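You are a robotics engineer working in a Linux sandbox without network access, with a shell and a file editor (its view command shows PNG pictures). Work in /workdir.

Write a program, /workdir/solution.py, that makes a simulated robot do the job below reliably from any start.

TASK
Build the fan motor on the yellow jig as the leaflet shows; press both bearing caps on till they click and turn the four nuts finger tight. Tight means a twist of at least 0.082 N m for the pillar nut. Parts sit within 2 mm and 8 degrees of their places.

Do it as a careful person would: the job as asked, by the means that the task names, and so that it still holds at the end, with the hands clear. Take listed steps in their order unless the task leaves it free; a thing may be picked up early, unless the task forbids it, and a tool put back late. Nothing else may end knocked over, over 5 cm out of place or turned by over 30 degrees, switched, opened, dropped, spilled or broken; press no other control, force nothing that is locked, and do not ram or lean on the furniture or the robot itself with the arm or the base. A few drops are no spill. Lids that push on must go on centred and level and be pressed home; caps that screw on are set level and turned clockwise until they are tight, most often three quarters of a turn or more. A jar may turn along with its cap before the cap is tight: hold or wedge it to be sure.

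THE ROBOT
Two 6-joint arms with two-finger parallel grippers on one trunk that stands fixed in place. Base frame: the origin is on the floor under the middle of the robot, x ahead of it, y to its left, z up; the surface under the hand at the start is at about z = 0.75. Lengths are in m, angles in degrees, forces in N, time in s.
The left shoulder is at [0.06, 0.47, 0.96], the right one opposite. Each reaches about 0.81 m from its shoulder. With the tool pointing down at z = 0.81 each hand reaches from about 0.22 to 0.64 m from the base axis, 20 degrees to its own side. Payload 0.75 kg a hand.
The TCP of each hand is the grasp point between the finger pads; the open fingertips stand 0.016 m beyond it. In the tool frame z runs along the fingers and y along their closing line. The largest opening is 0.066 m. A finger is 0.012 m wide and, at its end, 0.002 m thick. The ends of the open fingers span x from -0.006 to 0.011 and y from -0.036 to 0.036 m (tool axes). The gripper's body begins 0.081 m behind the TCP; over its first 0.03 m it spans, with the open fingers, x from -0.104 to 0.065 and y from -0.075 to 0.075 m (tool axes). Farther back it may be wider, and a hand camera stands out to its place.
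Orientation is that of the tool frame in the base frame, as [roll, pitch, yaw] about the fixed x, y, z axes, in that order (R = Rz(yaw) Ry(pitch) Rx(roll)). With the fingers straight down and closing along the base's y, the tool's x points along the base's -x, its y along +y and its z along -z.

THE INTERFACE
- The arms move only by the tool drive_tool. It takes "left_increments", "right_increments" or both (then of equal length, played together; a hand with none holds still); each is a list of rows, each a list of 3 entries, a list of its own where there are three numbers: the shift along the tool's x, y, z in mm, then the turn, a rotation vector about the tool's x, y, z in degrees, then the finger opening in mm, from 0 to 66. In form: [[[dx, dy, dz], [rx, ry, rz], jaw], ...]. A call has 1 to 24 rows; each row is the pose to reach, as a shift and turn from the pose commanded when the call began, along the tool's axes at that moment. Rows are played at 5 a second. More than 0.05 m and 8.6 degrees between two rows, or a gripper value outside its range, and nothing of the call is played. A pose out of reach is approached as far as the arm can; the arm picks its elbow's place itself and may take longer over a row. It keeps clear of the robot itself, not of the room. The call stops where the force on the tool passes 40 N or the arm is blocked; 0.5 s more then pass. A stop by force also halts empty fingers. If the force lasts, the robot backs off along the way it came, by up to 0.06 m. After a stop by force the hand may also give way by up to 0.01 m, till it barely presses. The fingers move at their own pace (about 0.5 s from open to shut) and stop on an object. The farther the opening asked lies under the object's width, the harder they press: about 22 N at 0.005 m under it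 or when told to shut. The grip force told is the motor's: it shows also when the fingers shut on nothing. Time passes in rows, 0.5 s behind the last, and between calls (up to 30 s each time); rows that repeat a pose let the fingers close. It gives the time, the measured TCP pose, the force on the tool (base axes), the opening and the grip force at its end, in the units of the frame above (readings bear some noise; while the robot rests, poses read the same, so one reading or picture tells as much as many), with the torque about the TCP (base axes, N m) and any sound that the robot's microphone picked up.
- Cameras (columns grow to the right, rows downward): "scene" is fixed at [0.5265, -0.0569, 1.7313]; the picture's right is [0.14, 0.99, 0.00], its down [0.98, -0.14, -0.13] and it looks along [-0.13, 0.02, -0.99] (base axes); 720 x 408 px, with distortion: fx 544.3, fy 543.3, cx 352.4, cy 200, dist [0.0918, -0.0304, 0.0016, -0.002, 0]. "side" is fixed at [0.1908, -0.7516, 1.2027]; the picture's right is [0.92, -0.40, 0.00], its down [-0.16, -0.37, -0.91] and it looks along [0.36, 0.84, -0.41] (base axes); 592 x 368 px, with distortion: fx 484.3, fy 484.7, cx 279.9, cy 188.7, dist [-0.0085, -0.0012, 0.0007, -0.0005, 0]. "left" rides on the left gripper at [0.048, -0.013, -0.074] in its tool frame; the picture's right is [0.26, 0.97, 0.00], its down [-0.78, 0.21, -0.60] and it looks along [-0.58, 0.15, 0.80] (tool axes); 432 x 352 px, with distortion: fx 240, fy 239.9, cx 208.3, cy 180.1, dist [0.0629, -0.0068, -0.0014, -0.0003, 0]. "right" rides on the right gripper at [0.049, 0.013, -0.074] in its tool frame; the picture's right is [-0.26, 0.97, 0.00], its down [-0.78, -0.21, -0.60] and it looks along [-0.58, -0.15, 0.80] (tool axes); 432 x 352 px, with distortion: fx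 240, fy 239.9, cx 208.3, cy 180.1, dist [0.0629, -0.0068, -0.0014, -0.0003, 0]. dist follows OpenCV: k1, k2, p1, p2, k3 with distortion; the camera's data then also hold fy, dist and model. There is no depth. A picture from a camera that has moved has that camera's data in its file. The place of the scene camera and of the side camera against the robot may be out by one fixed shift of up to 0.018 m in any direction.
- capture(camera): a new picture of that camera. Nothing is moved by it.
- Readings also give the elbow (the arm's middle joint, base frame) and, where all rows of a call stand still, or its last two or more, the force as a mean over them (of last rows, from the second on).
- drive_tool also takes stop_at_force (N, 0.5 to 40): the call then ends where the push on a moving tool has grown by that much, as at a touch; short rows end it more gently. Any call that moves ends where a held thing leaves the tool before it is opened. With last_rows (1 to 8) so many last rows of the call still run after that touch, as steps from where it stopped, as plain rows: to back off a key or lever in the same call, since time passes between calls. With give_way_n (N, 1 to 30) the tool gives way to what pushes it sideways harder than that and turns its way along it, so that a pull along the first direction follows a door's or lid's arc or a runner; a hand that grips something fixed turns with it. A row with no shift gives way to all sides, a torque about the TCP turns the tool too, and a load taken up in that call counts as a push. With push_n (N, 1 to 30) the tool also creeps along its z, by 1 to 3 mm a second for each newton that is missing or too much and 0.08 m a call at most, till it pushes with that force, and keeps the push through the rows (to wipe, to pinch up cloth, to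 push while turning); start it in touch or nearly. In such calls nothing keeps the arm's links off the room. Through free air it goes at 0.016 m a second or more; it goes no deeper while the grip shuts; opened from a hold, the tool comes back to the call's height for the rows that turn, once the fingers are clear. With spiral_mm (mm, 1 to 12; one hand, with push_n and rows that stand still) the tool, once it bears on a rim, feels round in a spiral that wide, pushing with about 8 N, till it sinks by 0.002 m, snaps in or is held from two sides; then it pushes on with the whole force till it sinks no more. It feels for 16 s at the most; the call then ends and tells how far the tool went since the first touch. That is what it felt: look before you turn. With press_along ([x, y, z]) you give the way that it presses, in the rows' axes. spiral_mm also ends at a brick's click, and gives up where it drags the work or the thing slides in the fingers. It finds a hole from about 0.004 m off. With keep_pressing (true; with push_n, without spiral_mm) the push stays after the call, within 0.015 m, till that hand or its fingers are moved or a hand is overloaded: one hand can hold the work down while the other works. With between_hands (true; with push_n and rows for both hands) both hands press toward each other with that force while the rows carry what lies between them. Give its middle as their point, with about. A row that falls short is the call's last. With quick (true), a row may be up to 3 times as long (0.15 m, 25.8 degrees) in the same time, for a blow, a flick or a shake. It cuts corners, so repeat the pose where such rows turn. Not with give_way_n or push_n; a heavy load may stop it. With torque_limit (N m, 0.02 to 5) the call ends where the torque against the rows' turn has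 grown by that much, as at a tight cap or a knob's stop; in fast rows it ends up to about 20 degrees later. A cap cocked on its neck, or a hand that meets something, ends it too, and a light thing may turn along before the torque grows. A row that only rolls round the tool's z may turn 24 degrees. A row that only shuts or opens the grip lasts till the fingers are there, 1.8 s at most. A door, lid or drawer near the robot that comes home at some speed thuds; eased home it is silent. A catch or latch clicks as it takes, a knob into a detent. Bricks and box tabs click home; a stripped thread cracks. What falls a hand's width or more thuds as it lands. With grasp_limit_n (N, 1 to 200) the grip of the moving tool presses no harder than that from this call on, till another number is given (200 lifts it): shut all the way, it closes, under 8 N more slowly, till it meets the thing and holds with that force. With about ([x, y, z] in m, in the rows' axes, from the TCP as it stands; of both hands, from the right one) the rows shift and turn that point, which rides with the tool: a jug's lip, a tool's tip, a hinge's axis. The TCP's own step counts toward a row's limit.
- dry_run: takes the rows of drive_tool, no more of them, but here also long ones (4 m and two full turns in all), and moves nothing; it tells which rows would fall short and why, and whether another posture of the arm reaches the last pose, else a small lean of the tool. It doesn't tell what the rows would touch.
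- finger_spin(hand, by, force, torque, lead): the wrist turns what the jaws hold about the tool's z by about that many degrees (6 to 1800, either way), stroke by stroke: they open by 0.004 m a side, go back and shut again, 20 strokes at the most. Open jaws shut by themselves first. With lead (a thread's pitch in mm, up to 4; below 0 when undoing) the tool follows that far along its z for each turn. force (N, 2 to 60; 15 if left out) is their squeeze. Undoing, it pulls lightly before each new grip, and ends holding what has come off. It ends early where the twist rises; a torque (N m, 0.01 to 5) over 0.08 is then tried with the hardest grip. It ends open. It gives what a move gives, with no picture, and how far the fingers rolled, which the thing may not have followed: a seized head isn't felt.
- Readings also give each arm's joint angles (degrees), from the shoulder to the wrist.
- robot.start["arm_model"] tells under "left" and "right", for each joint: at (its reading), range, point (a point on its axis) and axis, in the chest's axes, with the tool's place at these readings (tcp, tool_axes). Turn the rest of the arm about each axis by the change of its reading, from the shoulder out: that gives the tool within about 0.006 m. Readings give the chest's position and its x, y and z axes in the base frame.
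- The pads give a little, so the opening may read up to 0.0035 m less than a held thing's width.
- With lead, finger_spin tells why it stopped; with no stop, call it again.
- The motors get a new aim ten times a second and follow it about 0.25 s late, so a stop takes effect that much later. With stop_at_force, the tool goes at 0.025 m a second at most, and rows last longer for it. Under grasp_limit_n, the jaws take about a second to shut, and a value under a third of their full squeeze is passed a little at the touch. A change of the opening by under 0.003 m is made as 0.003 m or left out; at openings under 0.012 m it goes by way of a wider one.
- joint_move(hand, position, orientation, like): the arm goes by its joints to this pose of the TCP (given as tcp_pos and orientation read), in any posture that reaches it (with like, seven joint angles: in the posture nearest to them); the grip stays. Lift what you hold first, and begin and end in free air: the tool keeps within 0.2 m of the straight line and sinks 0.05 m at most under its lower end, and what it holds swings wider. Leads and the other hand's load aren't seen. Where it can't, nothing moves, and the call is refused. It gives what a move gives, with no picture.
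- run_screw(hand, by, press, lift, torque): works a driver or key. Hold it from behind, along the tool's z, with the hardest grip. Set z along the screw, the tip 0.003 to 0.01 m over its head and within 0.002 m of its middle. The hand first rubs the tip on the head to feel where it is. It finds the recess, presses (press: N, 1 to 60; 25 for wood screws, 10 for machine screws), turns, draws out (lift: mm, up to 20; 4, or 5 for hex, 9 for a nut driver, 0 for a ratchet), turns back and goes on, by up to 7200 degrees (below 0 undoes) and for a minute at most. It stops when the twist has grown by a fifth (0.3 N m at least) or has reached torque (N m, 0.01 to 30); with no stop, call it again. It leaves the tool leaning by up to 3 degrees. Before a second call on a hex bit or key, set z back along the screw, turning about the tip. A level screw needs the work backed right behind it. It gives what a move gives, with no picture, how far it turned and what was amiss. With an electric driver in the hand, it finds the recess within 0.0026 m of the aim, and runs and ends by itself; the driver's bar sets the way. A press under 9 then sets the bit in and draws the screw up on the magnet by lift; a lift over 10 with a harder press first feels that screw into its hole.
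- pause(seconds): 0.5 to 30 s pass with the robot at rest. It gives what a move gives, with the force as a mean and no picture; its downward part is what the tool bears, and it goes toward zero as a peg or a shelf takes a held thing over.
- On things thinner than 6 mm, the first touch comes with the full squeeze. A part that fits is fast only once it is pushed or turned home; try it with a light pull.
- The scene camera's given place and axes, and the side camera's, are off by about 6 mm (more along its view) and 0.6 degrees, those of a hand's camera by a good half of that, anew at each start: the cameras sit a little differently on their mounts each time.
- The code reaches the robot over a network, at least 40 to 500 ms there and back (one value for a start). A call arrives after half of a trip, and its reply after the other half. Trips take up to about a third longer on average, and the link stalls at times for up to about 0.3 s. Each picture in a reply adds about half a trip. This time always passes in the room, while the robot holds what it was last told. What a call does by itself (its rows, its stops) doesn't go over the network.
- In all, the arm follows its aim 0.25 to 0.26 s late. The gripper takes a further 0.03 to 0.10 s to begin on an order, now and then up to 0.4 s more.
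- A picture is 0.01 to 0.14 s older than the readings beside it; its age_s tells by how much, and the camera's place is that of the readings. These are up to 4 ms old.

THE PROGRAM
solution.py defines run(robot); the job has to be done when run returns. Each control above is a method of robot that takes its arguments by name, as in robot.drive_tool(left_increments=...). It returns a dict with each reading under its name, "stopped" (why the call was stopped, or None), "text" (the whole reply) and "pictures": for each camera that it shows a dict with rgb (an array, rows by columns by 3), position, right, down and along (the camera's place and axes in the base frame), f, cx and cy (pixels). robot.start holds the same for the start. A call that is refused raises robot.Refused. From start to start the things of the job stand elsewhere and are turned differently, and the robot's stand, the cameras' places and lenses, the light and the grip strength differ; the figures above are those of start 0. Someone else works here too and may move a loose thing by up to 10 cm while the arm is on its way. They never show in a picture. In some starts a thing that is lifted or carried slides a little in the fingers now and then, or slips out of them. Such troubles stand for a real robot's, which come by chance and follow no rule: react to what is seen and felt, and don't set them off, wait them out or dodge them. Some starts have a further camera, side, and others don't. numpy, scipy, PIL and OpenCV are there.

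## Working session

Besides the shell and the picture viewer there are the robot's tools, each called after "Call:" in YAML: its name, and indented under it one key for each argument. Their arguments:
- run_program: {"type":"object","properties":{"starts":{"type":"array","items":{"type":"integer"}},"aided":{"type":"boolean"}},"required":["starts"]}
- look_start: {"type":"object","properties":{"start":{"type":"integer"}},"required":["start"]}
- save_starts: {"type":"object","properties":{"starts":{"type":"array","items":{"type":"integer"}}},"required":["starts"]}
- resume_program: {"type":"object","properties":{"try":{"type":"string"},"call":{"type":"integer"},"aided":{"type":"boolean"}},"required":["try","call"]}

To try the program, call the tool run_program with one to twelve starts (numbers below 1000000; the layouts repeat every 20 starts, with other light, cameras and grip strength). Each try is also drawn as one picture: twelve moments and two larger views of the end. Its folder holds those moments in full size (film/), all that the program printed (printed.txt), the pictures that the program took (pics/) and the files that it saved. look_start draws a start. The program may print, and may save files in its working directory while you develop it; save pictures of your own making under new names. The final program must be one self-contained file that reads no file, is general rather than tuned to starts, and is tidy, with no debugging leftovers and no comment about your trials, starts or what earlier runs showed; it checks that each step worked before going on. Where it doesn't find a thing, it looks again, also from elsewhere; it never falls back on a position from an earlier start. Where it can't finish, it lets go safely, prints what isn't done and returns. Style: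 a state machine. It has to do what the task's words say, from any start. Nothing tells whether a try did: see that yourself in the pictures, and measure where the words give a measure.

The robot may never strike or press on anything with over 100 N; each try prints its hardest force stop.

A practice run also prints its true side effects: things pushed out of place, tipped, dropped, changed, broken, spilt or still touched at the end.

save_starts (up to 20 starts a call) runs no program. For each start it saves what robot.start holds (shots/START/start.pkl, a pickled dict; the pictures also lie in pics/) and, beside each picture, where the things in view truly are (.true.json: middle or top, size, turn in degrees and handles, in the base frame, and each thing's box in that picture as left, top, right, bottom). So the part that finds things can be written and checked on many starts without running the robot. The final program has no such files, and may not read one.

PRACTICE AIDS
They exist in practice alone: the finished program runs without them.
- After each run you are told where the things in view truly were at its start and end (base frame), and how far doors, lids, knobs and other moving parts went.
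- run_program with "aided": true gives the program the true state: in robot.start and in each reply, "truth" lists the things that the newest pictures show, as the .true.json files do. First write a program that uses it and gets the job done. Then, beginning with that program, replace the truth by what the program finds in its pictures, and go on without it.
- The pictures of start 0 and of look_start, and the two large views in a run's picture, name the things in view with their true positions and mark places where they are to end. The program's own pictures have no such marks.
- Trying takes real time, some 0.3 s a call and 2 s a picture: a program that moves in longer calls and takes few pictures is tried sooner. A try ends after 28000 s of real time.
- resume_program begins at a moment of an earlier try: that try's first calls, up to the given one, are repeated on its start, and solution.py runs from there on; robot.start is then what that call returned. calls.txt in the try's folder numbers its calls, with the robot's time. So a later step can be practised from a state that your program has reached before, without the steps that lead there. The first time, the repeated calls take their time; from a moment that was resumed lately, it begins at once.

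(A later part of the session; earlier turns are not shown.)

```bash
cd /workdir; for s in 41 44 46 47; do echo "== $s"; cut -c1-260 runs/044_start$s/log.txt; done
```

```text
== 41
0 t=0 SURVEY 0 rear bell
    15 see l 0.74/1399 sur [ 0.8  2.7 -6. ] 0.9 r 0.69/625 sur [ 1.9 -4.6  0.3] 0.8
    map [509.51 -56.11 751.45] 0.2 [526.   -53.   751.45] [112. 303.] missing ['armature'] [('felt', 446, -324), ('felt', 443, 213), ('cap', 504, 180), ('rear bell', 464, 79), ('stator', 574, 80), ('cap', 505, -291), ('front bell', 465, -191), ('spacer', 583, 
15 t=25 CHOOSE 0 rear bell
    plan 1.00 left [464.02  78.89 751.45] 22 0 0 [356.     0.   743.45]
15 t=25 PICK 0 rear bell
    17 see l 0.74/1935 sur [ 1.9 -2.4 -1.9] 1.2 | rear bell 0.80 0.40 1243 moved [-0.   0.2  0.4] [-0. -0. -0.] at [-45.5 135.2   0.4] [ 0.  0. 90.]
    20 settle l 3 [-0.89 -0.59 -0.52]
    23 see l 0.71/1856 sur [-0.  -0.1 -0.3] 0.1 | rear bell 0.76 0.30 1217 moved [-0.8 -0.   0. ] [0. 0. 0.] at [-47.5 134.7  31.4] [ 0.  0. 90.]
23 t=46 HAND_OVER 0 rear bell
    25 see l 0.77/2115 sur [ 0.6 -1.5  0.9] 0.2 | rear bell 0.81 0.28 1223 moved [ 0.1 -0.  -0.1] [-0.  0. -0.] at [-155.2   55.3    4.4] [ 0. -0. 90.]
    30 see l 0.77/1979 sur [0.2 0.3 0. ] 0.1 | rear bell 0.83 0.53 967 moved [-0.8  0.2 -0. ] [-0. -0. -0.] at [-154.3   55.    -7.7] [-0.  0. 90.]
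30 t=59 CHOOSE 0 rear bell
    plan 1.00 right [355.25  -1.09 743.76] 22 0 0 None
30 t=59 PICK 0 rear bell
    34 see r 0.74/2628 sur [ 0.3  3.8 -8.6] 0.5 | rear bell 0.78 0.20 1247 moved [ 0.2 -0.   0.3] [0. 0. 0.] at [-154.1   55.    -7.4] [ 0.  0. 90.]
    36 settle r 2 [-0.71 -0.31 -0.96]
    39 see r 0.76/2401 sur [-0.4  0.1 -0.1] 0.1 | rear bell 0.76 0.22 1240 moved [ 0.1 -0.  -0.2] [-0.  0. -0.] at [-155.4   55.1   21.7] [ 1.  1. 90.]
39 t=76 FIT 0 rear bell
    44 see l 0.69/2182 sur [-2.3 -2.3  0.5] 0.6 r 0.68/2637 sur [0.2 2.1 0. ] 0.3 | rear bell 0.72 0.17 1540 moved [-0.2 -0.1  0.3] [ 0. -0.  0.] at [  0.3   2.  111. ] [ 0.  0. 90.]
    46 settle r 2 [ 0.21  0.37 -0.46]
    48 see l 0.68/2111 sur [-0.  -0.2 -0.2] 0.1 r 0.69/2611 sur [ 0.1 -0.2  0.1] 0.1 | rear bell 0.72 0.17 1467 moved [ 0.   0.  -0.1] [-0.  0.  0.] at [ 0.2  1.2 98.7] [ 0. -0. 90.]
    50 settle r 2 [-0.18  0.12 -0.12]
    52 see l 0.68/2106 sur [ 0.2 -0.1  0.2] 0.1 r 0.71/2612 sur [-0.1  0.1 -0.1] 0.0 | rear bell 0.72 0.18 1462 moved [ 0.  0. -0.] [0. 0. 0.] at [-0.5  1.  98.6] [ 0. -0. 90.]
    54 settle r 2 [ 0.3   0.33 -0.32]
    56 see l 0.67/2116 sur [ 0.1 -0.2 -0.1] 0.0 r 0.70/2616 sur [0.  0.1 0.3] 0.1 | rear bell 0.70 0.15 1472 moved [ 0.1  0.1 -0.2] [-0.  0. -0.] at [-0.2  1.2 98.3] [ 0. -0. 90.]
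    57 sink 9.8 [-0.25 -0.88 -8.26] F [0.6 0.4 0.9]
61 t=109 CHECK 0 rear bell
    63 see l 0.68/2071 sur [ 0.  -0.1 -0. ] 0.0 r 0.77/2669 sur [-0.3 -0.3 -0.2] 0.0 | rear bell 0.77 0.12 1365 moved [0.2 0.6 0.3] [ 0. -0.  0.] at [ 0.2  0.6 24.1] [ 0. -0.  1.]
63 t=109 NEXT 0 rear bell
>>> step 1 is done: rear bell
63 t=109 CHOOSE 1 bush
    plan 0.27 left [443.56 159.17 751.45] 37 -80 -50 None
63 t=109 PICK 1 bush
    65 see l 0.72/1720 sur [-1.4  0.5 -0.3] 0.1 | bush 0.66 0.25 183 moved [-0.   0.4 -0. ] [-0. -0. -0.] at [-66.  215.6  -0. ] [-0. -0. -0.]
    68 settle l 3 [-0.17 -0.77  0.18]
    71 see l 0.77/1401 sur [-0.1  0.1  0. ] 0.1 | bush 0.74 0.14 157 moved [-0.8  0.1 -0.2] [-0.  1.  0.] at [-68.3 215.3  31.3] [ 1. -0. -0.]
71 t=121 FIT 1 bush
    77 see l 0.78/2122 sur [-0.5 -0.7 -0.1] 0.3 r 0.73/1699 sur [-3.   6.   0.2] 0.6 | bush 0.56 0.19 157 moved [0.2 0.2 0.2] [ 0.  0. -0.] at [-1.4 -0.1 43.1] [ 0.  0. 30.]
    79 settle l 2 [-0.1  -0.36 -0.61]
    81 see l 0.78/1787 sur [ 0.1 -0.  -0. ] 0.0 r 0.75/1522 sur [-0.2  0.2 -0.1] 0.1 | bush 0.50 0.19 116 moved [ 0.1 -0.  -0. ] [-0.  0.  0.] at [-1.8  0.2 31. ] [ 1.  0. 30.]
    85 settle l 4 [-0.38  0.03 -0.21]
    87 see l 0.74/1798 sur [-0.1  0.   0.1] 0.1 r 0.76/1523 sur [-0.1  0.1  0. ] 0.1 | bush 0.50 0.26 104 moved [-0.2 -0.1 -0. ] [-0. -0.  0.] at [-1.2  1.  31.6] [ 0. -0. 30.]
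    95 settle l 8 [ 0.04  0.2  -0.02]
    97 see l 0.76/1827 sur [0.2 0.  0. ] 0.1 r 0.75/1525 sur [0.  0.1 0.1] 0.1 | bush 0.47 0.18 106 moved [-0.   0.   0.1] [-0.  0.  0.] at [-0.5  1.2 31.7] [ 0.  0. 30.]
    98 sink 6.2 [ 2.13 -1.41 -3.64] F [ 1.  -2.1  6.3]
101 t=161 CHECK 1 bush
    103 see l 0.75/2792 sur [-0.4 -0.5  0.2] 0.1 r 0.70/1909 sur [ 0.1  0.  -0.1] 0.1 | bush 0.60 0.47 167 moved [-0.2  0.3  1.2] [-1.  0. -0.] at [ 0.   0.9 28.7] [-1.  0.  0.]
103 t=161 NEXT 1 bush
>>> step 2 is done: bush
== 44
0 t=0 SURVEY 0 rear bell
    11 see l 0.78/1576 sur [ 4.9  4.2 -4.2] 0.4 r 0.68/1142 sur [ 2.1 -9.  -2.3] 0.9
    map [517.37 -59.76 754.31] -1.1 [533.78 -56.81 754.31] [111.66 303.99] missing ['spacer'] [('felt', 447, -326), ('felt', 457, 211), ('cap', 508, -294), ('cap', 517, 177), ('rear bell', 475, 76), ('front bell', 470, -194), ('armature', 598, 165), ('stator',
11 t=21 CHOOSE 0 rear bell
    plan 1.00 left [474.7   76.33 754.31] 22 -1 0 [364.     0.   746.31]
11 t=21 PICK 0 rear bell
    13 see l 0.72/2139 sur [-6.4 -4.1 -2.5] 1.1 | rear bell 0.78 0.32 1211 moved [-0.1  1.   0.2] [ 0.  0. -0.] at [-42.8 137.1   0.2] [ 0.  0. -1.]
    16 settle l 3 [ 0.3   0.79 -0.16]
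    19 see l 0.71/2151 sur [-0.  -0.1 -0.5] 0.2 | rear bell 0.74 0.27 1244 moved [-1.   0.2 -0.2] [-0. -0.  0.] at [-43.9 138.2  29.1] [ 0.  0. -2.]
19 t=38 HAND_OVER 0 rear bell
    21 see l 0.70/2126 sur [-0.6  1.4  0.1] 0.2 | rear bell 0.74 0.24 1248 moved [ 0.1 -0.1 -0.2] [-0.  0. -0.] at [-156.3   62.2    3.4] [0. 1. 1.]
    26 see l 0.75/2032 sur [0.2 0.3 0.1] 0.2 | rear bell 0.83 0.45 984 moved [-0.4 -0.1 -0.1] [-0. -0.  0.] at [-153.    57.8   -7.7] [-0. -0.  0.]
26 t=51 CHOOSE 0 rear bell
    plan 1.00 right [364.35  -1.97 746.62] 22 0 -1 None
26 t=51 PICK 0 rear bell
    30 see r 0.78/2770 sur [ 1.4  7.2 -3.5] 0.8 | rear bell 0.84 0.24 1281 moved [-0.2 -0.2  0.3] [ 0. -0.  0.] at [-153.2   57.6   -7.4] [ 0. -0.  0.]
    33 settle r 3 [-0.62  0.71  0.52]
    36 see r 0.79/2492 sur [ 0.2 -0.   0.2] 0.1 | rear bell 0.80 0.25 1264 moved [-0.1  0.  -0.1] [-0.  0. -0.] at [-153.6   59.6   22.6] [0. 0. 1.]
36 t=71 FIT 0 rear bell
    41 see l 0.70/910 sur [-2.   0.7 -1.1] 0.1 r 0.74/2341 sur [ 0.4  0.7 -0.1] 0.2 | rear bell 0.75 0.08 1259 moved [ 0.1 -0.  -0.2] [0. 0. 0.] at [ -0.3   0.8 110.8] [ 0.  0. -1.]
    43 settle r 2 [ 0.09  0.03 -0.79]
    45 see l 0.72/908 sur [-0.4  0.2  0.1] 0.0 r 0.74/2362 sur [0.2 0.1 0.1] 0.1 | rear bell 0.75 0.09 1263 moved [-0.   0.   0.1] [ 0. -0.  0.] at [-0.7  1.8 97.4] [-0.  0. -1.]
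    47 settle r 2 [-0.21  0.32  0.7 ]
    49 see l 0.72/907 sur [-0.2  0.1  0.1] 0.0 r 0.74/2375 sur [0.1 0.  0.1] 0.1 | rear bell 0.76 0.10 1259 moved [-0.  0.  0.] [ 0. -0.  0.] at [-0.3  1.3 99.2] [ 0.  0. -1.]
    57 settle r 8 [0.35 0.22 1.03]
    59 see l 0.72/904 sur [0.  0.2 0.1] 0.0 r 0.75/2321 sur [-0.  -0.   0.2] 0.0 | rear bell 0.77 0.11 1236 moved [ 2.1 -0.   3.8] [ 0.  2. -0.] at [-0.8  0.6 93.2] [-0.  2. -1.]
    60 sink 4.7 [-0.22 -1.37 -4.36] F [-0.7 -1.4  0.8]
64 t=112 CHECK 0 rear bell
    66 see l 0.70/906 sur [0.  0.1 0.1] 0.0 r 0.76/2600 sur [ 0.2 -0.7 -0.4] 0.1 | rear bell 0.81 0.13 810 moved [0.1 1.  1.1] [-0.  0. -0.] at [ 0.1  1.  24.9] [-0.  0. -1.]
66 t=112 NEXT 0 rear bell
>>> step 1 is done: rear bell
66 t=112 CHOOSE 1 bush
    plan 0.14 left [456.01 157.34 754.31] 37 0 -51 None
66 t=112 PICK 1 bush
    68 see l 0.75/1076 sur [-0.8  0.   0.3] 0.2 | bush 0.59 0.24 190 moved [-0.3  0.6  0. ] [ 0. -0.  0.] at [-61.6 217.7   0. ] [ 0. -0.  0.]
    73 settle l 5 [ 0.4  -0.08 -0.29]
    76 see l 0.81/902 sur [0.  0.1 0. ] 0.1 | bush 0.80 0.14 162 moved [-0.9 -0.  -0.1] [ 0.  2. -0.] at [-62.7 218.4  29.8] [-0.  2. -0.]
76 t=127 FIT 1 bush
    82 see l 0.31/2175 sur [-2.  -1.4  2.4] 0.7 r 0.69/1741 sur [-1.1  6.  -0.1] 1.0 | bush 0.43 0.16 223 moved [0.3 0.1 0. ] [ 0.  1. -0.] at [-3.1 -0.3 44.7] [ -0.   0. -51.]
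    88 settle l 6 [-0.42  0.11  0.28]
    90 see l 0.37/1621 sur [-0.2 -0.3  0.6] 0.4 r 0.71/1681 sur [-0.3  0.3 -0.1] 0.1 | bush 0.43 0.22 154 moved [ 0.3  0.  -0.1] [ 0.  1. -0.] at [-1.9  1.9 32.1] [ -0.   1. -51.]
    92 settle l 2 [-0.36  0.34 -1.03]
    94 see l 0.39/1537 sur [-0.1 -0.3  0.3] 0.2 r 0.72/1666 sur [-0.1  0.2 -0. ] 0.1 | bush 0.47 0.16 135 moved [-0.1  0.   0.7] [0. 2. 0.] at [-0.9  1.4 30.4] [  1.   2. -51.]
    100 settle l 6 [-0.33 -0.04  0.33]
    102 see l 0.33/1588 sur [-0.2 -0.2  0.5] 0.2 r 0.74/1673 sur [-0.2  0.1 -0.1] 0.1 | bush 0.60 0.17 137 moved [-0.4  0.   0.7] [ 0.  0. -0.] at [-1.2  1.4 30.3] [ -0.   1. -51.]
    103 sink 4.6 [ 1.2  -1.23  0.33] F [-5.5  6.2  6.5]
    104 wiggled 30.4
    113 settle l 8 [-0.36  0.03  0.61]
    115 see l 0.32/1715 sur [0.  0.  0.3] 0.2 r 0.64/1671 sur [ 0.   0.3 -0.1] 0.1 | bush 0.63 0.20 151 moved [-0.2  0.1  0.4] [ 0. -0. -0.] at [-1.2  1.3 32.2] [ -0.   0. -51.]
    121 settle l 6 [ 0.34 -0.16 -0.07]
    123 see l 0.32/1599 sur [-0.1 -0.   0.1] 0.1 r 0.64/1676 sur [ 0.1  0.2 -0.2] 0.1 | bush 0.62 0.21 138 moved [-0.   0.1 -0.1] [-0. -1.  0.] at [-0.9  1.5 31.3] [ -0.  -0. -51.]
    125 settle l 2 [ 0.32  0.27 -0.53]
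    127 see l 0.33/1593 sur [-0.  -0.1  0.3] 0.1 r 0.62/1651 sur [ 0.1  0.2 -0.2] 0.1 | bush 0.61 0.20 138 moved [-0.2  0.   0.2] [-0. -1.  0.] at [-0.7  1.7 31. ] [ -0.  -0. -51.]
    128 sink 5.4 [ 1.58 -1.57 -0.5 ] F [0.  0.5 3.9]
    129 wiggled 29.1
132 t=200 CHECK 1 bush
    134 see l 0.40/2790 sur [-0.2 -2.   0.3] 0.2 r 0.75/2041 sur [-0.1 -0.2 -0.3] 0.0 | bush 0.63 0.21 170 moved [0.6 0.5 0.7] [ 0. -1.  0.] at [ 0.7  1.6 28.2] [ 0. -1. -1.]
134 t=200 NEXT 1 bush
>>> step 2 is done: bush
== 46
0 t=0 SURVEY 0 rear bell
    11 see l 0.70/1503 sur [ -1.    7.3 -10.2] 0.9 r 0.60/945 sur [ 5.2 -7.2 -0.5] 0.4
    map [512.66 -58.76 752.42] 0.8 [528.54 -55.81 752.42] [112.   304.15] missing [] [('felt', 442, 210), ('felt', 452, -328), ('cap', 503, 178), ('cap', 511, -294), ('armature', 584, 169), ('front bell', 470, -194), ('rear bell', 465, 76), ('stator', 575, 79)
11 t=20 CHOOSE 0 rear bell
    plan 1.00 left [464.95  75.85 752.42] 22 1 0 [356.     0.   744.42]
11 t=20 PICK 0 rear bell
    13 see l 0.71/2182 sur [ 1.1 -4.6  0.5] 1.6 | rear bell 0.77 0.42 1265 moved [-0.1  0.8  0.3] [ 0. -0. -0.] at [-47.8 135.4   0.3] [0. 0. 1.]
    16 settle l 3 [-0.59  0.49 -0.57]
    19 see l 0.70/2153 sur [-0.4 -0.2 -0.4] 0.1 | rear bell 0.73 0.28 1245 moved [-1.4  0.2  0. ] [-0.  0. -0.] at [-47.8 135.1  30.7] [0. 0. 1.]
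19 t=38 HAND_OVER 0 rear bell
    21 see l 0.70/2178 sur [-0.  -2.4  0.9] 0.2 | rear bell 0.74 0.23 1253 moved [ 0.1 -0.1 -0.2] [-0.  0. -0.] at [-159.3   56.2    4.1] [ 0.  0. -0.]
    26 see l 0.75/2132 sur [-0.4  0.2 -0.1] 0.2 | rear bell 0.82 0.47 1003 moved [-1.2 -0.7 -0.4] [-0.  0. -0.] at [-158.4   55.8   -7.6] [-0.  0. -1.]
26 t=51 CHOOSE 0 rear bell
    plan 1.00 right [354.22  -2.91 744.84] 22 -1 1 None
26 t=51 PICK 0 rear bell
    30 see r 0.71/2732 sur [-9.4  3.  -8. ] 1.1 | rear bell 0.76 0.20 1211 moved [0.  0.1 0.2] [-0.  0.  0.] at [-158.4   56.    -7.3] [-0.  0. -1.]
    33 settle r 3 [-0.53 -0.29 -0.63]
    36 see r 0.69/2576 sur [0.1 0.3 0.2] 0.1 | rear bell 0.72 0.19 1258 moved [-0.2 -0.   0.1] [-0.  0. -1.] at [-158.6   56.3   22.2] [-0.  0.  0.]
36 t=71 FIT 0 rear bell
    41 see l 0.73/1046 sur [-1.1  0.7  0. ] 0.0 r 0.69/2386 sur [1.1 2.3 0.1] 0.2 | rear bell 0.74 0.11 1257 moved [0. 0. 0.] [0. 0. 0.] at [  0.5   2.5 110.4] [0. 1. 1.]
    47 settle r 6 [0.08 0.24 0.47]
    49 see l 0.73/1043 sur [0.1 0.2 0.2] 0.1 r 0.68/2395 sur [ 0.   0.1 -0. ] 0.1 | rear bell 0.72 0.07 1257 moved [-0. -0.  0.] [ 0. -0.  0.] at [-0.9  0.6 97.4] [-0. -0.  1.]
    57 settle r 8 [-0.05 -0.36  0.83]
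    59 see l 0.73/1039 sur [-0.   0.1  0.2] 0.0 r 0.68/2411 sur [-0.1 -0.2  0.1] 0.1 | rear bell 0.71 0.09 1258 moved [-0. -0.  0.] [ 0. -0. -0.] at [-0.7  0.8 98.9] [-0.  0.  1.]
    61 settle r 2 [-0.15  0.13  0.09]
    63 see l 0.74/1039 sur [0.  0.1 0. ] 0.0 r 0.67/2386 sur [-0.1  0.1 -0. ] 0.1 | rear bell 0.72 0.08 1258 moved [-0.  0.  0.] [-0.  0. -0.] at [-1.   0.4 96.3] [0. 0. 1.]
    64 sink 8.1 [ 0.37 -0.68 -6.55] F [-1.  -1.3  0.1]
68 t=119 CHECK 0 rear bell
    70 see l 0.72/1039 sur [-0.1  0.   0. ] 0.1 r 0.68/2520 sur [ 0.3 -0.8 -0.6] 0.1 | rear bell 0.72 0.14 836 moved [-0.2  1.1  1.1] [0. 0. 0.] at [-0.2  1.1 24.9] [0. 0. 1.]
70 t=119 NEXT 0 rear bell
>>> step 1 is done: rear bell
70 t=119 CHOOSE 1 bush
    plan 0.14 left [443.17 156.07 752.42] 37 -80 -49 None
70 t=119 PICK 1 bush
    72 see l 0.67/1538 sur [-2.6 -3.4  0.2] 0.4 | bush 0.68 0.25 200 moved [ 0.  -0.  -0.1] [-0. -0.  0.] at [-69.5 214.8  -0.1] [-0. -0.  0.]
    75 settle l 3 [-0.43 -0.03  0.45]
    78 see l 0.67/1086 sur [-0.2  0.   0. ] 0.1 | bush 0.77 0.15 156 moved [-0.8  0.2 -0.5] [ 0.  1. -0.] at [-71.5 214.6  30. ] [ 1.  0. -0.]
78 t=133 FIT 1 bush
    84 see l 0.66/2188 sur [ 0.  -2.8  1. ] 0.3 r 0.54/1848 sur [-2.7  3.9  0.3] 0.7 | bush 0.56 0.20 209 moved [ 0.5 -0.  -0.1] [ 0.  2. -0.] at [-2.  -1.1 44. ] [ 2.  1. 31.]
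    86 settle l 2 [-0.11 -0.28  0.28]
    88 see l 0.68/1788 sur [ 0.3 -0.2 -0.3] 0.1 r 0.53/1680 sur [-0.1 -0.  -0.1] 0.1 | bush 0.63 0.18 107 moved [ 0.3  0.  -0.3] [ 0. -0. -0.] at [-1.7  1.7 31.1] [-0.  0. 31.]
    90 settle l 2 [-0.07 -0.35 -0.33]
    92 see l 0.69/1792 sur [ 0.1 -0.1 -0.2] 0.1 r 0.55/1674 sur [-0.   0.1  0. ] 0.1 | bush 0.61 0.21 118 moved [ 0.  -0.  -0.2] [-0. -0.  0.] at [-2.1  1.  30.5] [ 0. -0. 31.]
    94 settle l 2 [-0.33 -0.31  0.07]
    96 see l 0.70/1814 sur [-0.1 -0.2  0.1] 0.1 r 0.53/1680 sur [ 0.   0.1 -0.1] 0.1 | bush 0.76 0.24 126 moved [-0.8 -0.2 -0.2] [-1. -4.  0.] at [-1.6  0.4 32. ] [-3. -2. 31.]
    97 sink 6.5 [ 1.75 -0.93 -2.36] F [-0.6  0.4  3.3]
100 t=166 CHECK 1 bush
    102 see l 0.55/2693 sur [ 0.  -0.5 -0.2] 0.2 r 0.49/2057 sur [ 0.1 -0.2 -0. ] 0.0 | bush 0.55 0.50 167 moved [-1.1 -0.6  1.8] [-1. -0.  0.] at [-1.3  0.6 29.3] [-1. -0.  1.]
102 t=166 NEXT 1 bush
>>> step 2 is done: bush
== 47
0 t=0 SURVEY 0 rear bell
    11 see l 0.77/1277 sur [-0.8  5.7 -1.3] 0.7 r 0.65/941 sur [ 4.7 -4.6 -0.3] 0.8
    map [522.06 -57.09 755.34] 1.5 [538.37 -53.86 755.34] [112.17 304.28] missing [] [('felt', 464, -327), ('felt', 450, 211), ('cap', 523, -292), ('rear bell', 474, 77), ('cap', 511, 179), ('front bell', 481, -193), ('stator', 584, 81), ('armature', 593, 171)
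11 t=23 CHOOSE 0 rear bell
    plan 1.00 left [473.58  77.15 755.34] 22 1 0 [368.     0.   747.34]
11 t=23 PICK 0 rear bell
    13 see l 0.66/2188 sur [-0.  -1.3 -3. ] 0.4 | rear bell 0.75 0.36 1232 moved [-0.8 -0.4  0.4] [ 0.  0. -0.] at [-49.3 133.9   0.4] [0. 0. 1.]
    16 settle l 3 [-0.07 -0.02 -0.53]
    19 see l 0.62/2162 sur [-0.   0.3 -0.1] 0.1 | rear bell 0.66 0.25 1214 moved [-1.4  0.1 -0.1] [-0. -0. -0.] at [-49.4 133.   30.3] [0. 0. 1.]
19 t=42 HAND_OVER 0 rear bell
    21 see l 0.65/2119 sur [ 0.7 -2.5  0.7] 0.3 | rear bell 0.74 0.26 1215 moved [-0.  0.  0.] [-0. -0. -0.] at [-156.8   56.     2.5] [0. 0. 0.]
    26 see l 0.72/2257 sur [ 0.9  0.2 -0. ] 0.1 | rear bell 0.85 0.49 968 moved [-0.4 -0.5 -0.8] [-0. -0. -0.] at [-154.9   54.7   -7.9] [-0. -0. -1.]
26 t=57 CHOOSE 0 rear bell
    plan 1.00 right [367.2   -2.34 747.43] 22 -1 2 None
26 t=57 PICK 0 rear bell
    30 see r 0.78/2717 sur [-11.6   1.2  -9.3] 0.9 | rear bell 0.84 0.26 1186 moved [ 0.6 -0.4  0.3] [ 0. -0.  0.] at [-154.3   54.4   -7.6] [ 0. -0. -0.]
    33 settle r 3 [-0.73 -0.3  -0.85]
    36 see r 0.79/2516 sur [0.5 0.  0.4] 0.1 | rear bell 0.81 0.27 1258 moved [-0.2  0.   0.1] [0. 0. 0.] at [-154.8   54.    23.5] [-0.  0. -0.]
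36 t=78 FIT 0 rear bell
    40 see l 0.54/2158 sur [-1.1 -2.6  1.6] 1.0 r 0.74/2364 sur [ 1.7  2.3 -0.9] 0.2 | rear bell 0.65 0.20 1555 moved [ 0. -0.  0.] [ 0.  0. -0.] at [  1.2   2.3 111. ] [0. 0. 1.]
    42 settle r 2 [-0.13  0.04 -1.2 ]
    44 see l 0.59/2090 sur [-0.3  0.2  0.1] 0.1 r 0.74/2375 sur [ 0.4 -0.  -0.4] 0.2 | rear bell 0.71 0.18 1471 moved [-0.1 -0.1  0.2] [ 0. -0.  0.] at [-0.2  1.3 96.9] [-0. -0.  1.]
    48 settle r 4 [ 0.07 -0.31  0.16]
    50 see l 0.58/2090 sur [-0.1  0.2  0.1] 0.1 r 0.74/2388 sur [ 0.2 -0.1 -0.4] 0.1 | rear bell 0.74 0.18 1478 moved [-0.1 -0.   0.1] [ 0. -0.  0.] at [-0.5  0.6 97.9] [0. 0. 1.]
    54 settle r 4 [0.18 0.24 0.12]
    56 see l 0.56/2100 sur [-0.   0.   0.1] 0.0 r 0.74/2369 sur [ 0.1  0.1 -0. ] 0.1 | rear bell 0.66 0.20 1476 moved [ 0.1  0.  -0.2] [-0.  0.  0.] at [-0.4  0.4 96.2] [0. 0. 2.]
    57 sink 7.9 [ 0.05 -0.21 -5.22] F [1.3 0.1 1.8]
61 t=121 CHECK 0 rear bell
    63 see l 0.59/2053 sur [-0.2 -0.   0.1] 0.1 r 0.80/2431 sur [ 0.1 -0.6 -0.5] 0.1 | rear bell 0.75 0.16 1354 moved [0.2 1.  0.3] [ 0.  0. -0.] at [ 0.2  1.  24.1] [0. 0. 1.]
63 t=121 NEXT 0 rear bell
>>> step 1 is done: rear bell
63 t=121 CHOOSE 1 bush
    plan 0.28 left [451.11 157.06 755.34] 37 -70 -48 None
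63 t=121 PICK 1 bush
    65 see l 0.71/1391 sur [-2.   0.7 -0.8] 0.2 | bush 0.68 0.28 178 moved [ 0.2  0.6 -0.1] [-0. -0. -0.] at [-70.7 214.7  -0.1] [-0. -0.  0.]
    68 settle l 3 [ 0.43 -0.59 -0.02]
    71 see l 0.71/1095 sur [0.  0.1 0.2] 0.1 | bush 0.76 0.15 149 moved [-0.9  0.1 -0.3] [-0. -0.  0.] at [-71.4 213.6  30.3] [-0. -1. -0.]
71 t=136 FIT 1 bush
    77 see l 0.68/2205 sur [ 0.9 -0.7 -0.3] 0.2 r 0.73/1819 sur [-2.5  6.6 -0.3] 1.3 | bush 0.56 0.25 137 moved [-0.3 -0.   0.6] [-0.  0.  0.] at [ 1.1  0.3 43.2] [ 1.  0. 22.]
    79 settle l 2 [-0.1  -0.38 -0.49]
    81 see l 0.68/1882 sur [ 0.1  0.1 -0.2] 0.1 r 0.76/1634 sur [-0.1 -0.1 -0.3] 0.2 | bush 0.63 0.26 100 moved [-0.3 -0.1 -0.1] [-0. -2.  0.] at [-0.9  0.7 30.1] [-2. -1. 22.]
    89 settle l 8 [ 0.48 -0.98  3.18]
    91 see l 0.60/1947 sur [0.1 0.1 0.2] 0.1 r 0.71/1674 sur [-0.2  0.   0.1] 0.1 | bush 0.65 0.25 128 moved [-0.2  0.1  0.1] [-0. -0.  0.] at [-0.1  0.1 34.8] [-0. -0. 22.]
    99 settle l 8 [ 0.21  0.32 -0.01]
    101 see l 0.58/1833 sur [ 0.1 -0.  -0.2] 0.2 r 0.70/1647 sur [ 0.  -0.  -0.3] 0.1 | bush 0.59 0.16 105 moved [ 0.1  0.  -0.1] [ 0. -0. -0.] at [-0.   2.1 31.6] [-0.  0. 22.]
    102 sink 6.2 [ 0.42 -2.11 -2.52] F [-6.7  7.5  2.3]
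107 t=194 CHECK 1 bush
    109 see l 0.69/3093 sur [ 0.5 -0.3  0.3] 0.1 r 0.73/1973 sur [-0.5 -0.3 -3.2] 0.2 | bush 0.46 0.28 80 moved [-0.1 -0.2  0.2] [ 0. -0. -0.] at [ 0.1  0.8 27.7] [ 0. -0.  2.]
109 t=194 NEXT 1 bush
>>> step 2 is done: bush
```

```bash
cd /workdir; cat dev/p6.py; cat dev/p7.py; ls runs/044_start42 runs/044_start42/pics | head -60; cut -c1-260 runs/044_start8/log.txt
```

```text
import sys,pickle,re,json,glob; sys.path.insert(0,'/workdir/dev')
from wrap import *
from p1 import Fake
A={n:Arm(Fake,n) for n in('left','right')}
def creep(d,show=False):
    tr=[l for l in open(d+'/trace.txt') if 'REFUSED' not in l]; calls=[l.split() for l in open(d+'/calls.txt')]
    caps=[c for c in calls if c[-1]=='capture']; F=[f for f in sorted(glob.glob(d+'/pics/*.json')) if '/000_' not in f]; out=[]
    for c,f in zip(caps,F):
        name=f.split('_')[-1][:-5]
        if name not in A: continue
        n=int(c[0]); pic=json.load(open(f)); a=A[name]
        l=[l for l in tr if int(l.split()[0])<=n and l.split()[2]==name[0]][-1]
        B=re.findall(r'\[[^\]]*\]',l); q=np.delete(eval(B[1]),2); p=np.array(B[0][1:-1].split(),float)
        R=camera_axes(pic)@rv(CAMERA_MOUNT[name][0]).T; P=np.array(pic['position'])*1000-R@CAMERA_MOUNT[name][1]
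        a.read(q,R,P); dt=float(c[1])-float(l.split()[4]); out.append((n,name[0],l.split()[1],round(dt,1),(P-p).round(1),(a.q-q).round(2),R.T@(P-p),to_rv(R.T@a.forward(q)[0])))
    return out
if __name__=='__main__':
    for o in creep('/workdir/runs/'+sys.argv[1])[int(sys.argv[2]):int(sys.argv[3])]: print(*o)
from p6 import *
for d,n in(('044_start42','r'),('044_start46','r'),('041_start9','r')):
    print(d)
    for o in [o for o in creep('/workdir/runs/'+d) if o[1]==n][:11]: print(' ',*o[:6],o[6].round(1))
runs/044_start42:
calls.txt
film
film.png
log.txt
pics
printed.txt
see
solution.py
st
trace.txt

runs/044_start42/pics:
000_left.json
000_left.png
000_right.json
000_right.png
000_scene.json
000_scene.png
000_side.json
000_side.png
003_scene.json
003_scene.png
007_left.json
007_left.png
008_right.json
008_right.png
012_left.json
012_left.png
013_right.json
013_right.png
016_left.json
016_left.png
024_left.json
024_left.png
025_right.json
025_right.png
028_left.json
028_left.png
035_left.json
035_left.png
038_left.json
038_left.png
044_left.json
044_left.png
048_right.json
048_right.png
056_right.json
056_right.png
062_left.json
062_left.png
063_right.json
063_right.png
066_left.json
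066_left.png
067_right.json
067_right.png
075_left.json
075_left.png
076_right.json
0 t=0 SURVEY 0 rear bell
    11 see l 0.55/1554 sur [14.3  0.5  0.2] 3.3 r 0.64/1110 sur [ 6.2 -2.9 -7.5] 1.2
    map [521.16 -56.44 754.17] 0.9 [542.   -54.   754.17] [114. 304.] missing [] [('cap', 520, -292), ('felt', 460, -326), ('felt', 460, 213), ('rear bell', 481, 79), ('front bell', 478, -192), ('cap', 521, 180), ('armature', 602, 169), ('stator', 591, 79), ('
11 t=19 CHOOSE 0 rear bell
    plan 1.00 left [480.81  79.27 754.17] 22 0 0 [368.     0.   746.17]
11 t=19 PICK 0 rear bell
    13 see l 0.79/2193 sur [-0.9  0.1 -1.5] 0.8 | rear bell 0.82 0.39 1256 moved [0.1 0.2 0.3] [ 0. -0. -0.] at [-40.3 135.9   0.3] [ 0. -0. -0.]
    16 settle l 3 [-0.76 -0.51 -0.32]
    19 see l 0.72/2148 sur [-0.2 -0.2 -0.1] 0.1 | rear bell 0.73 0.23 1258 moved [-0.8  0.1  0.3] [ 0. -0.  0.] at [-41.9 134.5  30.2] [ 0.  0. -1.]
19 t=38 HAND_OVER 0 rear bell
    21 see l 0.70/2382 sur [-0.9  0.8 -0.5] 0.3 | rear bell 0.77 0.17 1258 moved [ 0. -0. -0.] [-0.  0. -0.] at [-156.8   58.1    1.9] [1. 0. 0.]
    26 see l 0.70/2185 sur [-0.6  0.3 -0.6] 0.1 | rear bell 0.87 0.44 974 moved [-1.4  0.1 -0.4] [ 0.  0. -0.] at [-156.2   56.    -8.5] [ 0.  0. -0.]
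26 t=49 CHOOSE 0 rear bell
    plan 1.00 right [364.91  -0.4  745.7 ] 22 0 1 None
26 t=49 PICK 0 rear bell
    30 see r 0.78/2826 sur [-1.5  0.1 -2.5] 0.8 | rear bell 0.85 0.21 1246 moved [-3.6 -2.3  0.2] [-0. -0.  1.] at [-159.8   53.7   -8.2] [-0. -0.  1.]
    33 settle r 3 [-0.01 -0.08 -0.13]
    36 see r 0.78/2645 sur [-0.  -0.4  0.3] 0.0 | rear bell 0.84 0.17 1279 moved [-0.6 -0.   0.1] [ 0. -0. -0.] at [-161.    54.6   21.3] [-0.  0.  1.]
36 t=67 FIT 0 rear bell
    41 see l 0.77/983 sur [-2.   0.3 -0.3] 0.2 r 0.74/2303 sur [ 0.   0.6 -0.9] 0.3 | rear bell 0.77 0.11 1283 moved [ 0.1 -0.  -0.1] [0. 0. 0.] at [ -0.5   1.1 109.2] [0. 0. 1.]
    43 settle r 2 [-0.38  0.3  -0.21]
    45 see l 0.76/983 sur [-0.3  0.1  0. ] 0.1 r 0.74/2207 sur [-0. -0. -0.] 0.0 | rear bell 0.78 0.12 1257 moved [ 1.5 -0.   3.4] [0. 0. 0.] at [-0.4  1.1 95.2] [0. 0. 1.]
    47 settle r 2 [-0.45  0.03 -0.51]
    49 see l 0.76/982 sur [-0.2  0.1 -0. ] 0.0 r 0.74/2251 sur [ 0.1  0.2 -0.1] 0.1 | rear bell 0.79 0.11 1257 moved [-0.   0.   0.1] [ 0. -0. -0.] at [-1.   1.4 97.7] [-0.  0.  1.]
    57 settle r 8 [-0.02 -0.26  0.55]
    59 see l 0.76/980 sur [-0.1  0.1 -0.1] 0.0 r 0.73/2242 sur [0.1 0.2 0.2] 0.1 | rear bell 0.77 0.11 1257 moved [-0.  0.  0.] [-0. -0.  0.] at [-0.5  0.4 98.1] [-0.  0.  1.]
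    60 sink 9.7 [ -0.15  -1.11 -11.64] F [0.8 1.9 0.8]
64 t=105 CHECK 0 rear bell
    66 see l 0.76/979 sur [-0.1  0.1 -0. ] 0.0 r 0.79/2417 sur [0.  0.1 0.1] 0.1 | rear bell 0.82 0.28 815 moved [0.3 0.1 0.5] [ 0.  0. -0.] at [ 0.3  0.1 24.3] [0. 0. 1.]
66 t=105 NEXT 0 rear bell
>>> step 1 is done: rear bell
66 t=105 CHOOSE 1 bush
    plan 0.24 left [460.94 159.44 754.17] 37 -80 -49 None
66 t=105 PICK 1 bush
    68 see l 0.65/1686 sur [-1.5 -0.8 -0.1] 0.2 | bush 0.68 0.23 194 moved [-0.6  0.3  0. ] [-0. -0. -0.] at [-60.8 216.2   0. ] [-0. -0. -0.]
    73 settle l 5 [-0.13  0.11  0.49]
    76 see l 0.70/1407 sur [-0.2 -0.5 -0.2] 0.1 | bush 0.69 0.14 162 moved [-0.5  0.1 -0.5] [ 0.  1. -0.] at [-62.5 215.6  30.3] [ 1.  0. -0.]
76 t=120 FIT 1 bush
    82 see l 0.37/2091 sur [-0.4 -1.8  1. ] 0.3 r 0.74/1763 sur [-0.3  0.8 -0.6] 0.7 | bush 0.60 0.18 229 moved [0.3 0.  0.1] [ 0.  2. -0.] at [-2.2 -2.4 43.9] [ 2.  1. 31.]
    90 settle l 8 [-0.39  0.09 -0.64]
    92 see l 0.32/1563 sur [ 0.1 -0.1  0.2] 0.1 r 0.65/1688 sur [ 0.1 -0.2 -0.3] 0.1 | bush 0.53 0.18 143 moved [0.1 0.  0. ] [ 0.  0. -0.] at [-0.5  0.5 31.4] [ 0.  0. 31.]
    96 settle l 4 [ 0.26 -0.11  0.19]
    98 see l 0.35/1595 sur [ 0.1 -0.4  0.5] 0.1 r 0.65/1697 sur [ 0.1 -0.1 -0.2] 0.1 | bush 0.51 0.18 155 moved [-0.   0.   0.1] [ 0. -0. -0.] at [-0.2  0.2 32.2] [-0.  0. 31.]
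    99 sink 6.4 [ 1.36 -1.46 -1.53] F [-1.7  1.7  5. ]
    100 wiggled 30.2
    103 settle l 2 [ 0.08 -0.32  0.12]
    105 see l 0.34/1561 sur [ 0.1 -0.1 -0.2] 0.1 r 0.67/1680 sur [-0.  -0.1 -0.1] 0.1 | bush 0.51 0.14 143 moved [-0.9 -0.1 -0.1] [-0. -2.  0.] at [-0.  -0.5 32.1] [-1. -1. 31.]
    106 sink 6.7 [ 1.78 -0.91 -1.42] F [ 1.7 -0.9  4. ]
    107 wiggled 30.8
    110 settle l 2 [-0.06  0.    0.  ]
    112 see l 0.34/1526 sur [-0.  -0.1 -0.1] 0.1 r 0.70/1669 sur [-0.1  0.6  0.4] 0.1 | bush 0.58 0.12 132 moved [ 0.  -0.  -0.1] [-0. -0.  0.] at [-0.9  0.5 31. ] [-0.  0. 31.]
    114 settle l 2 [ 0.23  0.05 -0.24]
    116 see l 0.37/1513 sur [ 0.2  0.2 -0.3] 0.2 r 0.63/1680 sur [-0.1  0.2  0.2] 0.0 | bush 0.59 0.11 129 moved [-0.1 -0.   0.2] [-0.  0.  0.] at [-0.9  0.2 30.7] [ 0.  0. 31.]
    118 settle l 2 [-0.25  0.32 -0.76]
    120 see l 0.38/1494 sur [ 0.1 -0.  -0.1] 0.1 r 0.66/1684 sur [-0.1  0.1  0.2] 0.0 | bush 0.60 0.09 129 moved [-0.1  0.   0.2] [ 0. -0. -0.] at [-1.2  0.2 30.6] [-0.  0. 31.]
    121 sink 5.1 [ 1.85 -1.21 -0.41] F [-1.7  1.8  5. ]
    122 wiggled 30.4
>>> fit, step 2: the bush does not go on
123 t=180 RECOVER 1 bush
123 t=180 FIT 1 bush
    126 see l 0.34/1912 sur [ 0.   0.3 -0.1] 0.0 r 0.63/1786 sur [0.2 0.1 0.1] 0.1 | bush 0.44 0.20 158 moved [ 0.3  0.1 -0.4] [ 0. -1. -0.] at [ 0.   1.4 44.8] [-1.  0. 31.]
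    128 settle l 2 [ 0.27 -0.14  0.12]
    130 see l 0.37/1551 sur [-0.1 -0.  -0.2] 0.1 r 0.64/1678 sur [0.2 0.1 0. ] 0.0 | bush 0.56 0.14 144 moved [-0.1 -0.1 -0.1] [-0.  0.  0.] at [-0.7  0.2 31.7] [ 1.  0. 31.]
    132 settle l 2 [ 0.44 -0.06 -0.45]
    134 see l 0.40/1501 sur [-0.2 -0.1 -0. ] 0.1 r 0.63/1668 sur [0.1 0.1 0. ] 0.0 | bush 0.55 0.10 132 moved [ 0.2 -0.  -0.3] [-0. -0.  0.] at [-0.9  0.4 30.9] [-0.  0. 31.]
    136 settle l 2 [-0.15 -0.03 -0.08]
    138 see l 0.39/1525 sur [ 0.2  0.1 -0.3] 0.1 r 0.64/1671 sur [0.1 0.1 0. ] 0.0 | bush 0.53 0.13 133 moved [-0.  -0.   0.1] [-0.  0.  0.] at [-0.7  0.3 31.5] [ 1.  0. 31.]
    139 sink 6.1 [ 1.93 -1.63 -1.45] F [ 1.8 -1.9  6. ]
    140 wiggled 30.9
    143 settle l 2 [ 0.27  0.08 -0.41]
    145 see l 0.44/1549 sur [-0.5 -0.  -0.4] 0.2 r 0.67/1672 sur [0.1 0.2 0.1] 0.0 | bush 0.59 0.10 132 moved [ 0.1  0.  -0.2] [-0. -0.  0.] at [-1.1  0.7 31.4] [-0.  0. 31.]
    147 settle l 2 [ 0.17 -0.29  0.2 ]
    149 see l 0.42/1543 sur [-0.3 -0.1 -0.1] 0.1 r 0.68/1664 sur [0.1 0.2 0. ] 0.0 | bush 0.64 0.13 130 moved [ 0.1  0.  -0.2] [ 0. -0. -0.] at [-1.1 -0.  31.2] [-0.  0. 31.]
    151 settle l 2 [ 0.28 -0.36  0.1 ]
    153 see l 0.41/1542 sur [-0.3 -0.  -0.3] 0.1 r 0.66/1676 sur [0.1 0.1 0.1] 0.0 | bush 0.57 0.16 136 moved [ 0.  -0.1 -0. ] [-0.  0.  0.] at [-0.9  0.2 31.4] [ 0.  0. 31.]
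    154 sink 6.1 [ 1.92 -1.88 -1.12] F [ 1.4 -0.7  3.5]
    155 wiggled 30.5
    160 settle l 4 [-0.41 -0.15 -0.22]
    162 see l 0.43/1552 sur [-0.4 -0.1 -0.1] 0.1 r 0.64/1677 sur [0.1 0.2 0.2] 0.1 | bush 0.69 0.13 137 moved [ 0.   0.  -0.1] [ 0. -0. -0.] at [-1.7  0.2 31.5] [-0. -0. 31.]
    164 settle l 2 [0.04 0.06 0.01]
    166 see l 0.42/1524 sur [-0.1 -0.4  0.2] 0.1 r 0.63/1677 sur [0.1 0.1 0.1] 0.0 | bush 0.64 0.12 136 moved [ 0.2  0.  -0.4] [ 0. -0. -0.] at [-1.3  0.5 31.5] [ 0.  0. 31.]
    168 settle l 2 [-0.09 -0.19  0.23]
    170 see l 0.42/1533 sur [-0.1 -0.2 -0. ] 0.1 r 0.63/1668 sur [0.1 0.1 0.1] 0.0 | bush 0.63 0.15 133 moved [ 0.  -0.1 -0. ] [ 0. -0. -0.] at [-0.9  0.4 31.5] [ 0.  0. 31.]
    171 sink 6.1 [ 1.31 -1.07 -1.19] F [-2.5  1.8  6.1]
    172 wiggled 30.8
>>> fit, step 2: the bush does not go on
173 t=233 RECOVER 1 bush
173 t=233 FIT 1 bush
    176 see l 0.42/1844 sur [-0.7  0.1 -0.4] 0.2 r 0.71/1762 sur [0.1 0.2 0.1] 0.0 | bush 0.53 0.19 165 moved [ 0.2 -0.   0.1] [-0.  1.  0.] at [-1.2  1.8 42.7] [ 2.  1. 31.]
    178 settle l 2 [-0.23 -0.06 -0.33]
    180 see l 0.43/1522 sur [-0.2  0.1 -0.4] 0.2 r 0.71/1672 sur [0.1 0.2 0.1] 0.0 | bush 0.65 0.16 132 moved [-0.1  0.  -0.2] [ 0. -1. -0.] at [-1.3  0.4 31.2] [-1. -0. 31.]
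    182 settle l 2 [-0.35  0.06 -0.47]
    184 see l 0.60/1604 sur [-1.6 -0.2  0.2] 0.0 r 0.66/1674 sur [0.1 0.1 0.1] 0.0 | bush 0.67 0.15 141 moved [-0.1  0.   0.1] [ 0. -0. -0.] at [-2.4  0.3 31.4] [-1.  0. 31.]
    186 settle l 2 [-0.34 -0.19  0.38]
    188 see l 0.62/1601 sur [-1. -0. -0.] 0.0 r 0.67/1681 sur [0.1 0.1 0.1] 0.0 | bush 0.74 0.16 145 moved [ 0.1 -0.1 -0.2] [-0.  1.  0.] at [-2.2  0.7 31.9] [ 1.  0. 31.]
    189 sink 6.5 [ 2.36 -0.92 -3.44] F [ 1.  -0.6  4.7]
192 t=252 CHECK 1 bush
    194 see l 0.63/2884 sur [-1.5 -1.1  0.2] 0.2 r 0.67/2016 sur [ 0.1 -0.3 -0.2] 0.0 | bush 0.67 0.23 182 moved [-1.   0.3  0.8] [ 0. -1.  0.] at [-0.7  0.4 28.3] [ 0. -1.  1.]
194 t=252 NEXT 1 bush
>>> step 2 is done: bush
```

```bash
cd /workdir; cat mont.py; python3 mont.py 1 1 runs/044_start8/see/0082.jpg runs/044_start44/see/0082.jpg
```

```text
import sys,cv2,numpy as np,glob,os
def mont(files,out,cols=4,scale=1.0):
    ims=[]
    for f in files:
        i=cv2.imread(f) if isinstance(f,str) else f
        if scale!=1: i=cv2.resize(i,None,fx=scale,fy=scale,interpolation=cv2.INTER_CUBIC)
        if isinstance(f,str): cv2.putText(i,os.path.basename(f)[:-4],(3,14),0,0.5,(0,255,255),1)
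        ims.append(i)
    h=max(i.shape[0] for i in ims); w=max(i.shape[1] for i in ims)
    rows=(len(ims)+cols-1)//cols
    M=np.zeros((rows*h,cols*w,3),np.uint8)
    for k,i in enumerate(ims): M[k//cols*h:k//cols*h+i.shape[0],k%cols*w:k%cols*w+i.shape[1]]=i
    cv2.imwrite(out,M)
if __name__=='__main__':
    mont(sys.argv[3:],'v/a.png',int(sys.argv[1]),float(sys.argv[2]))
```

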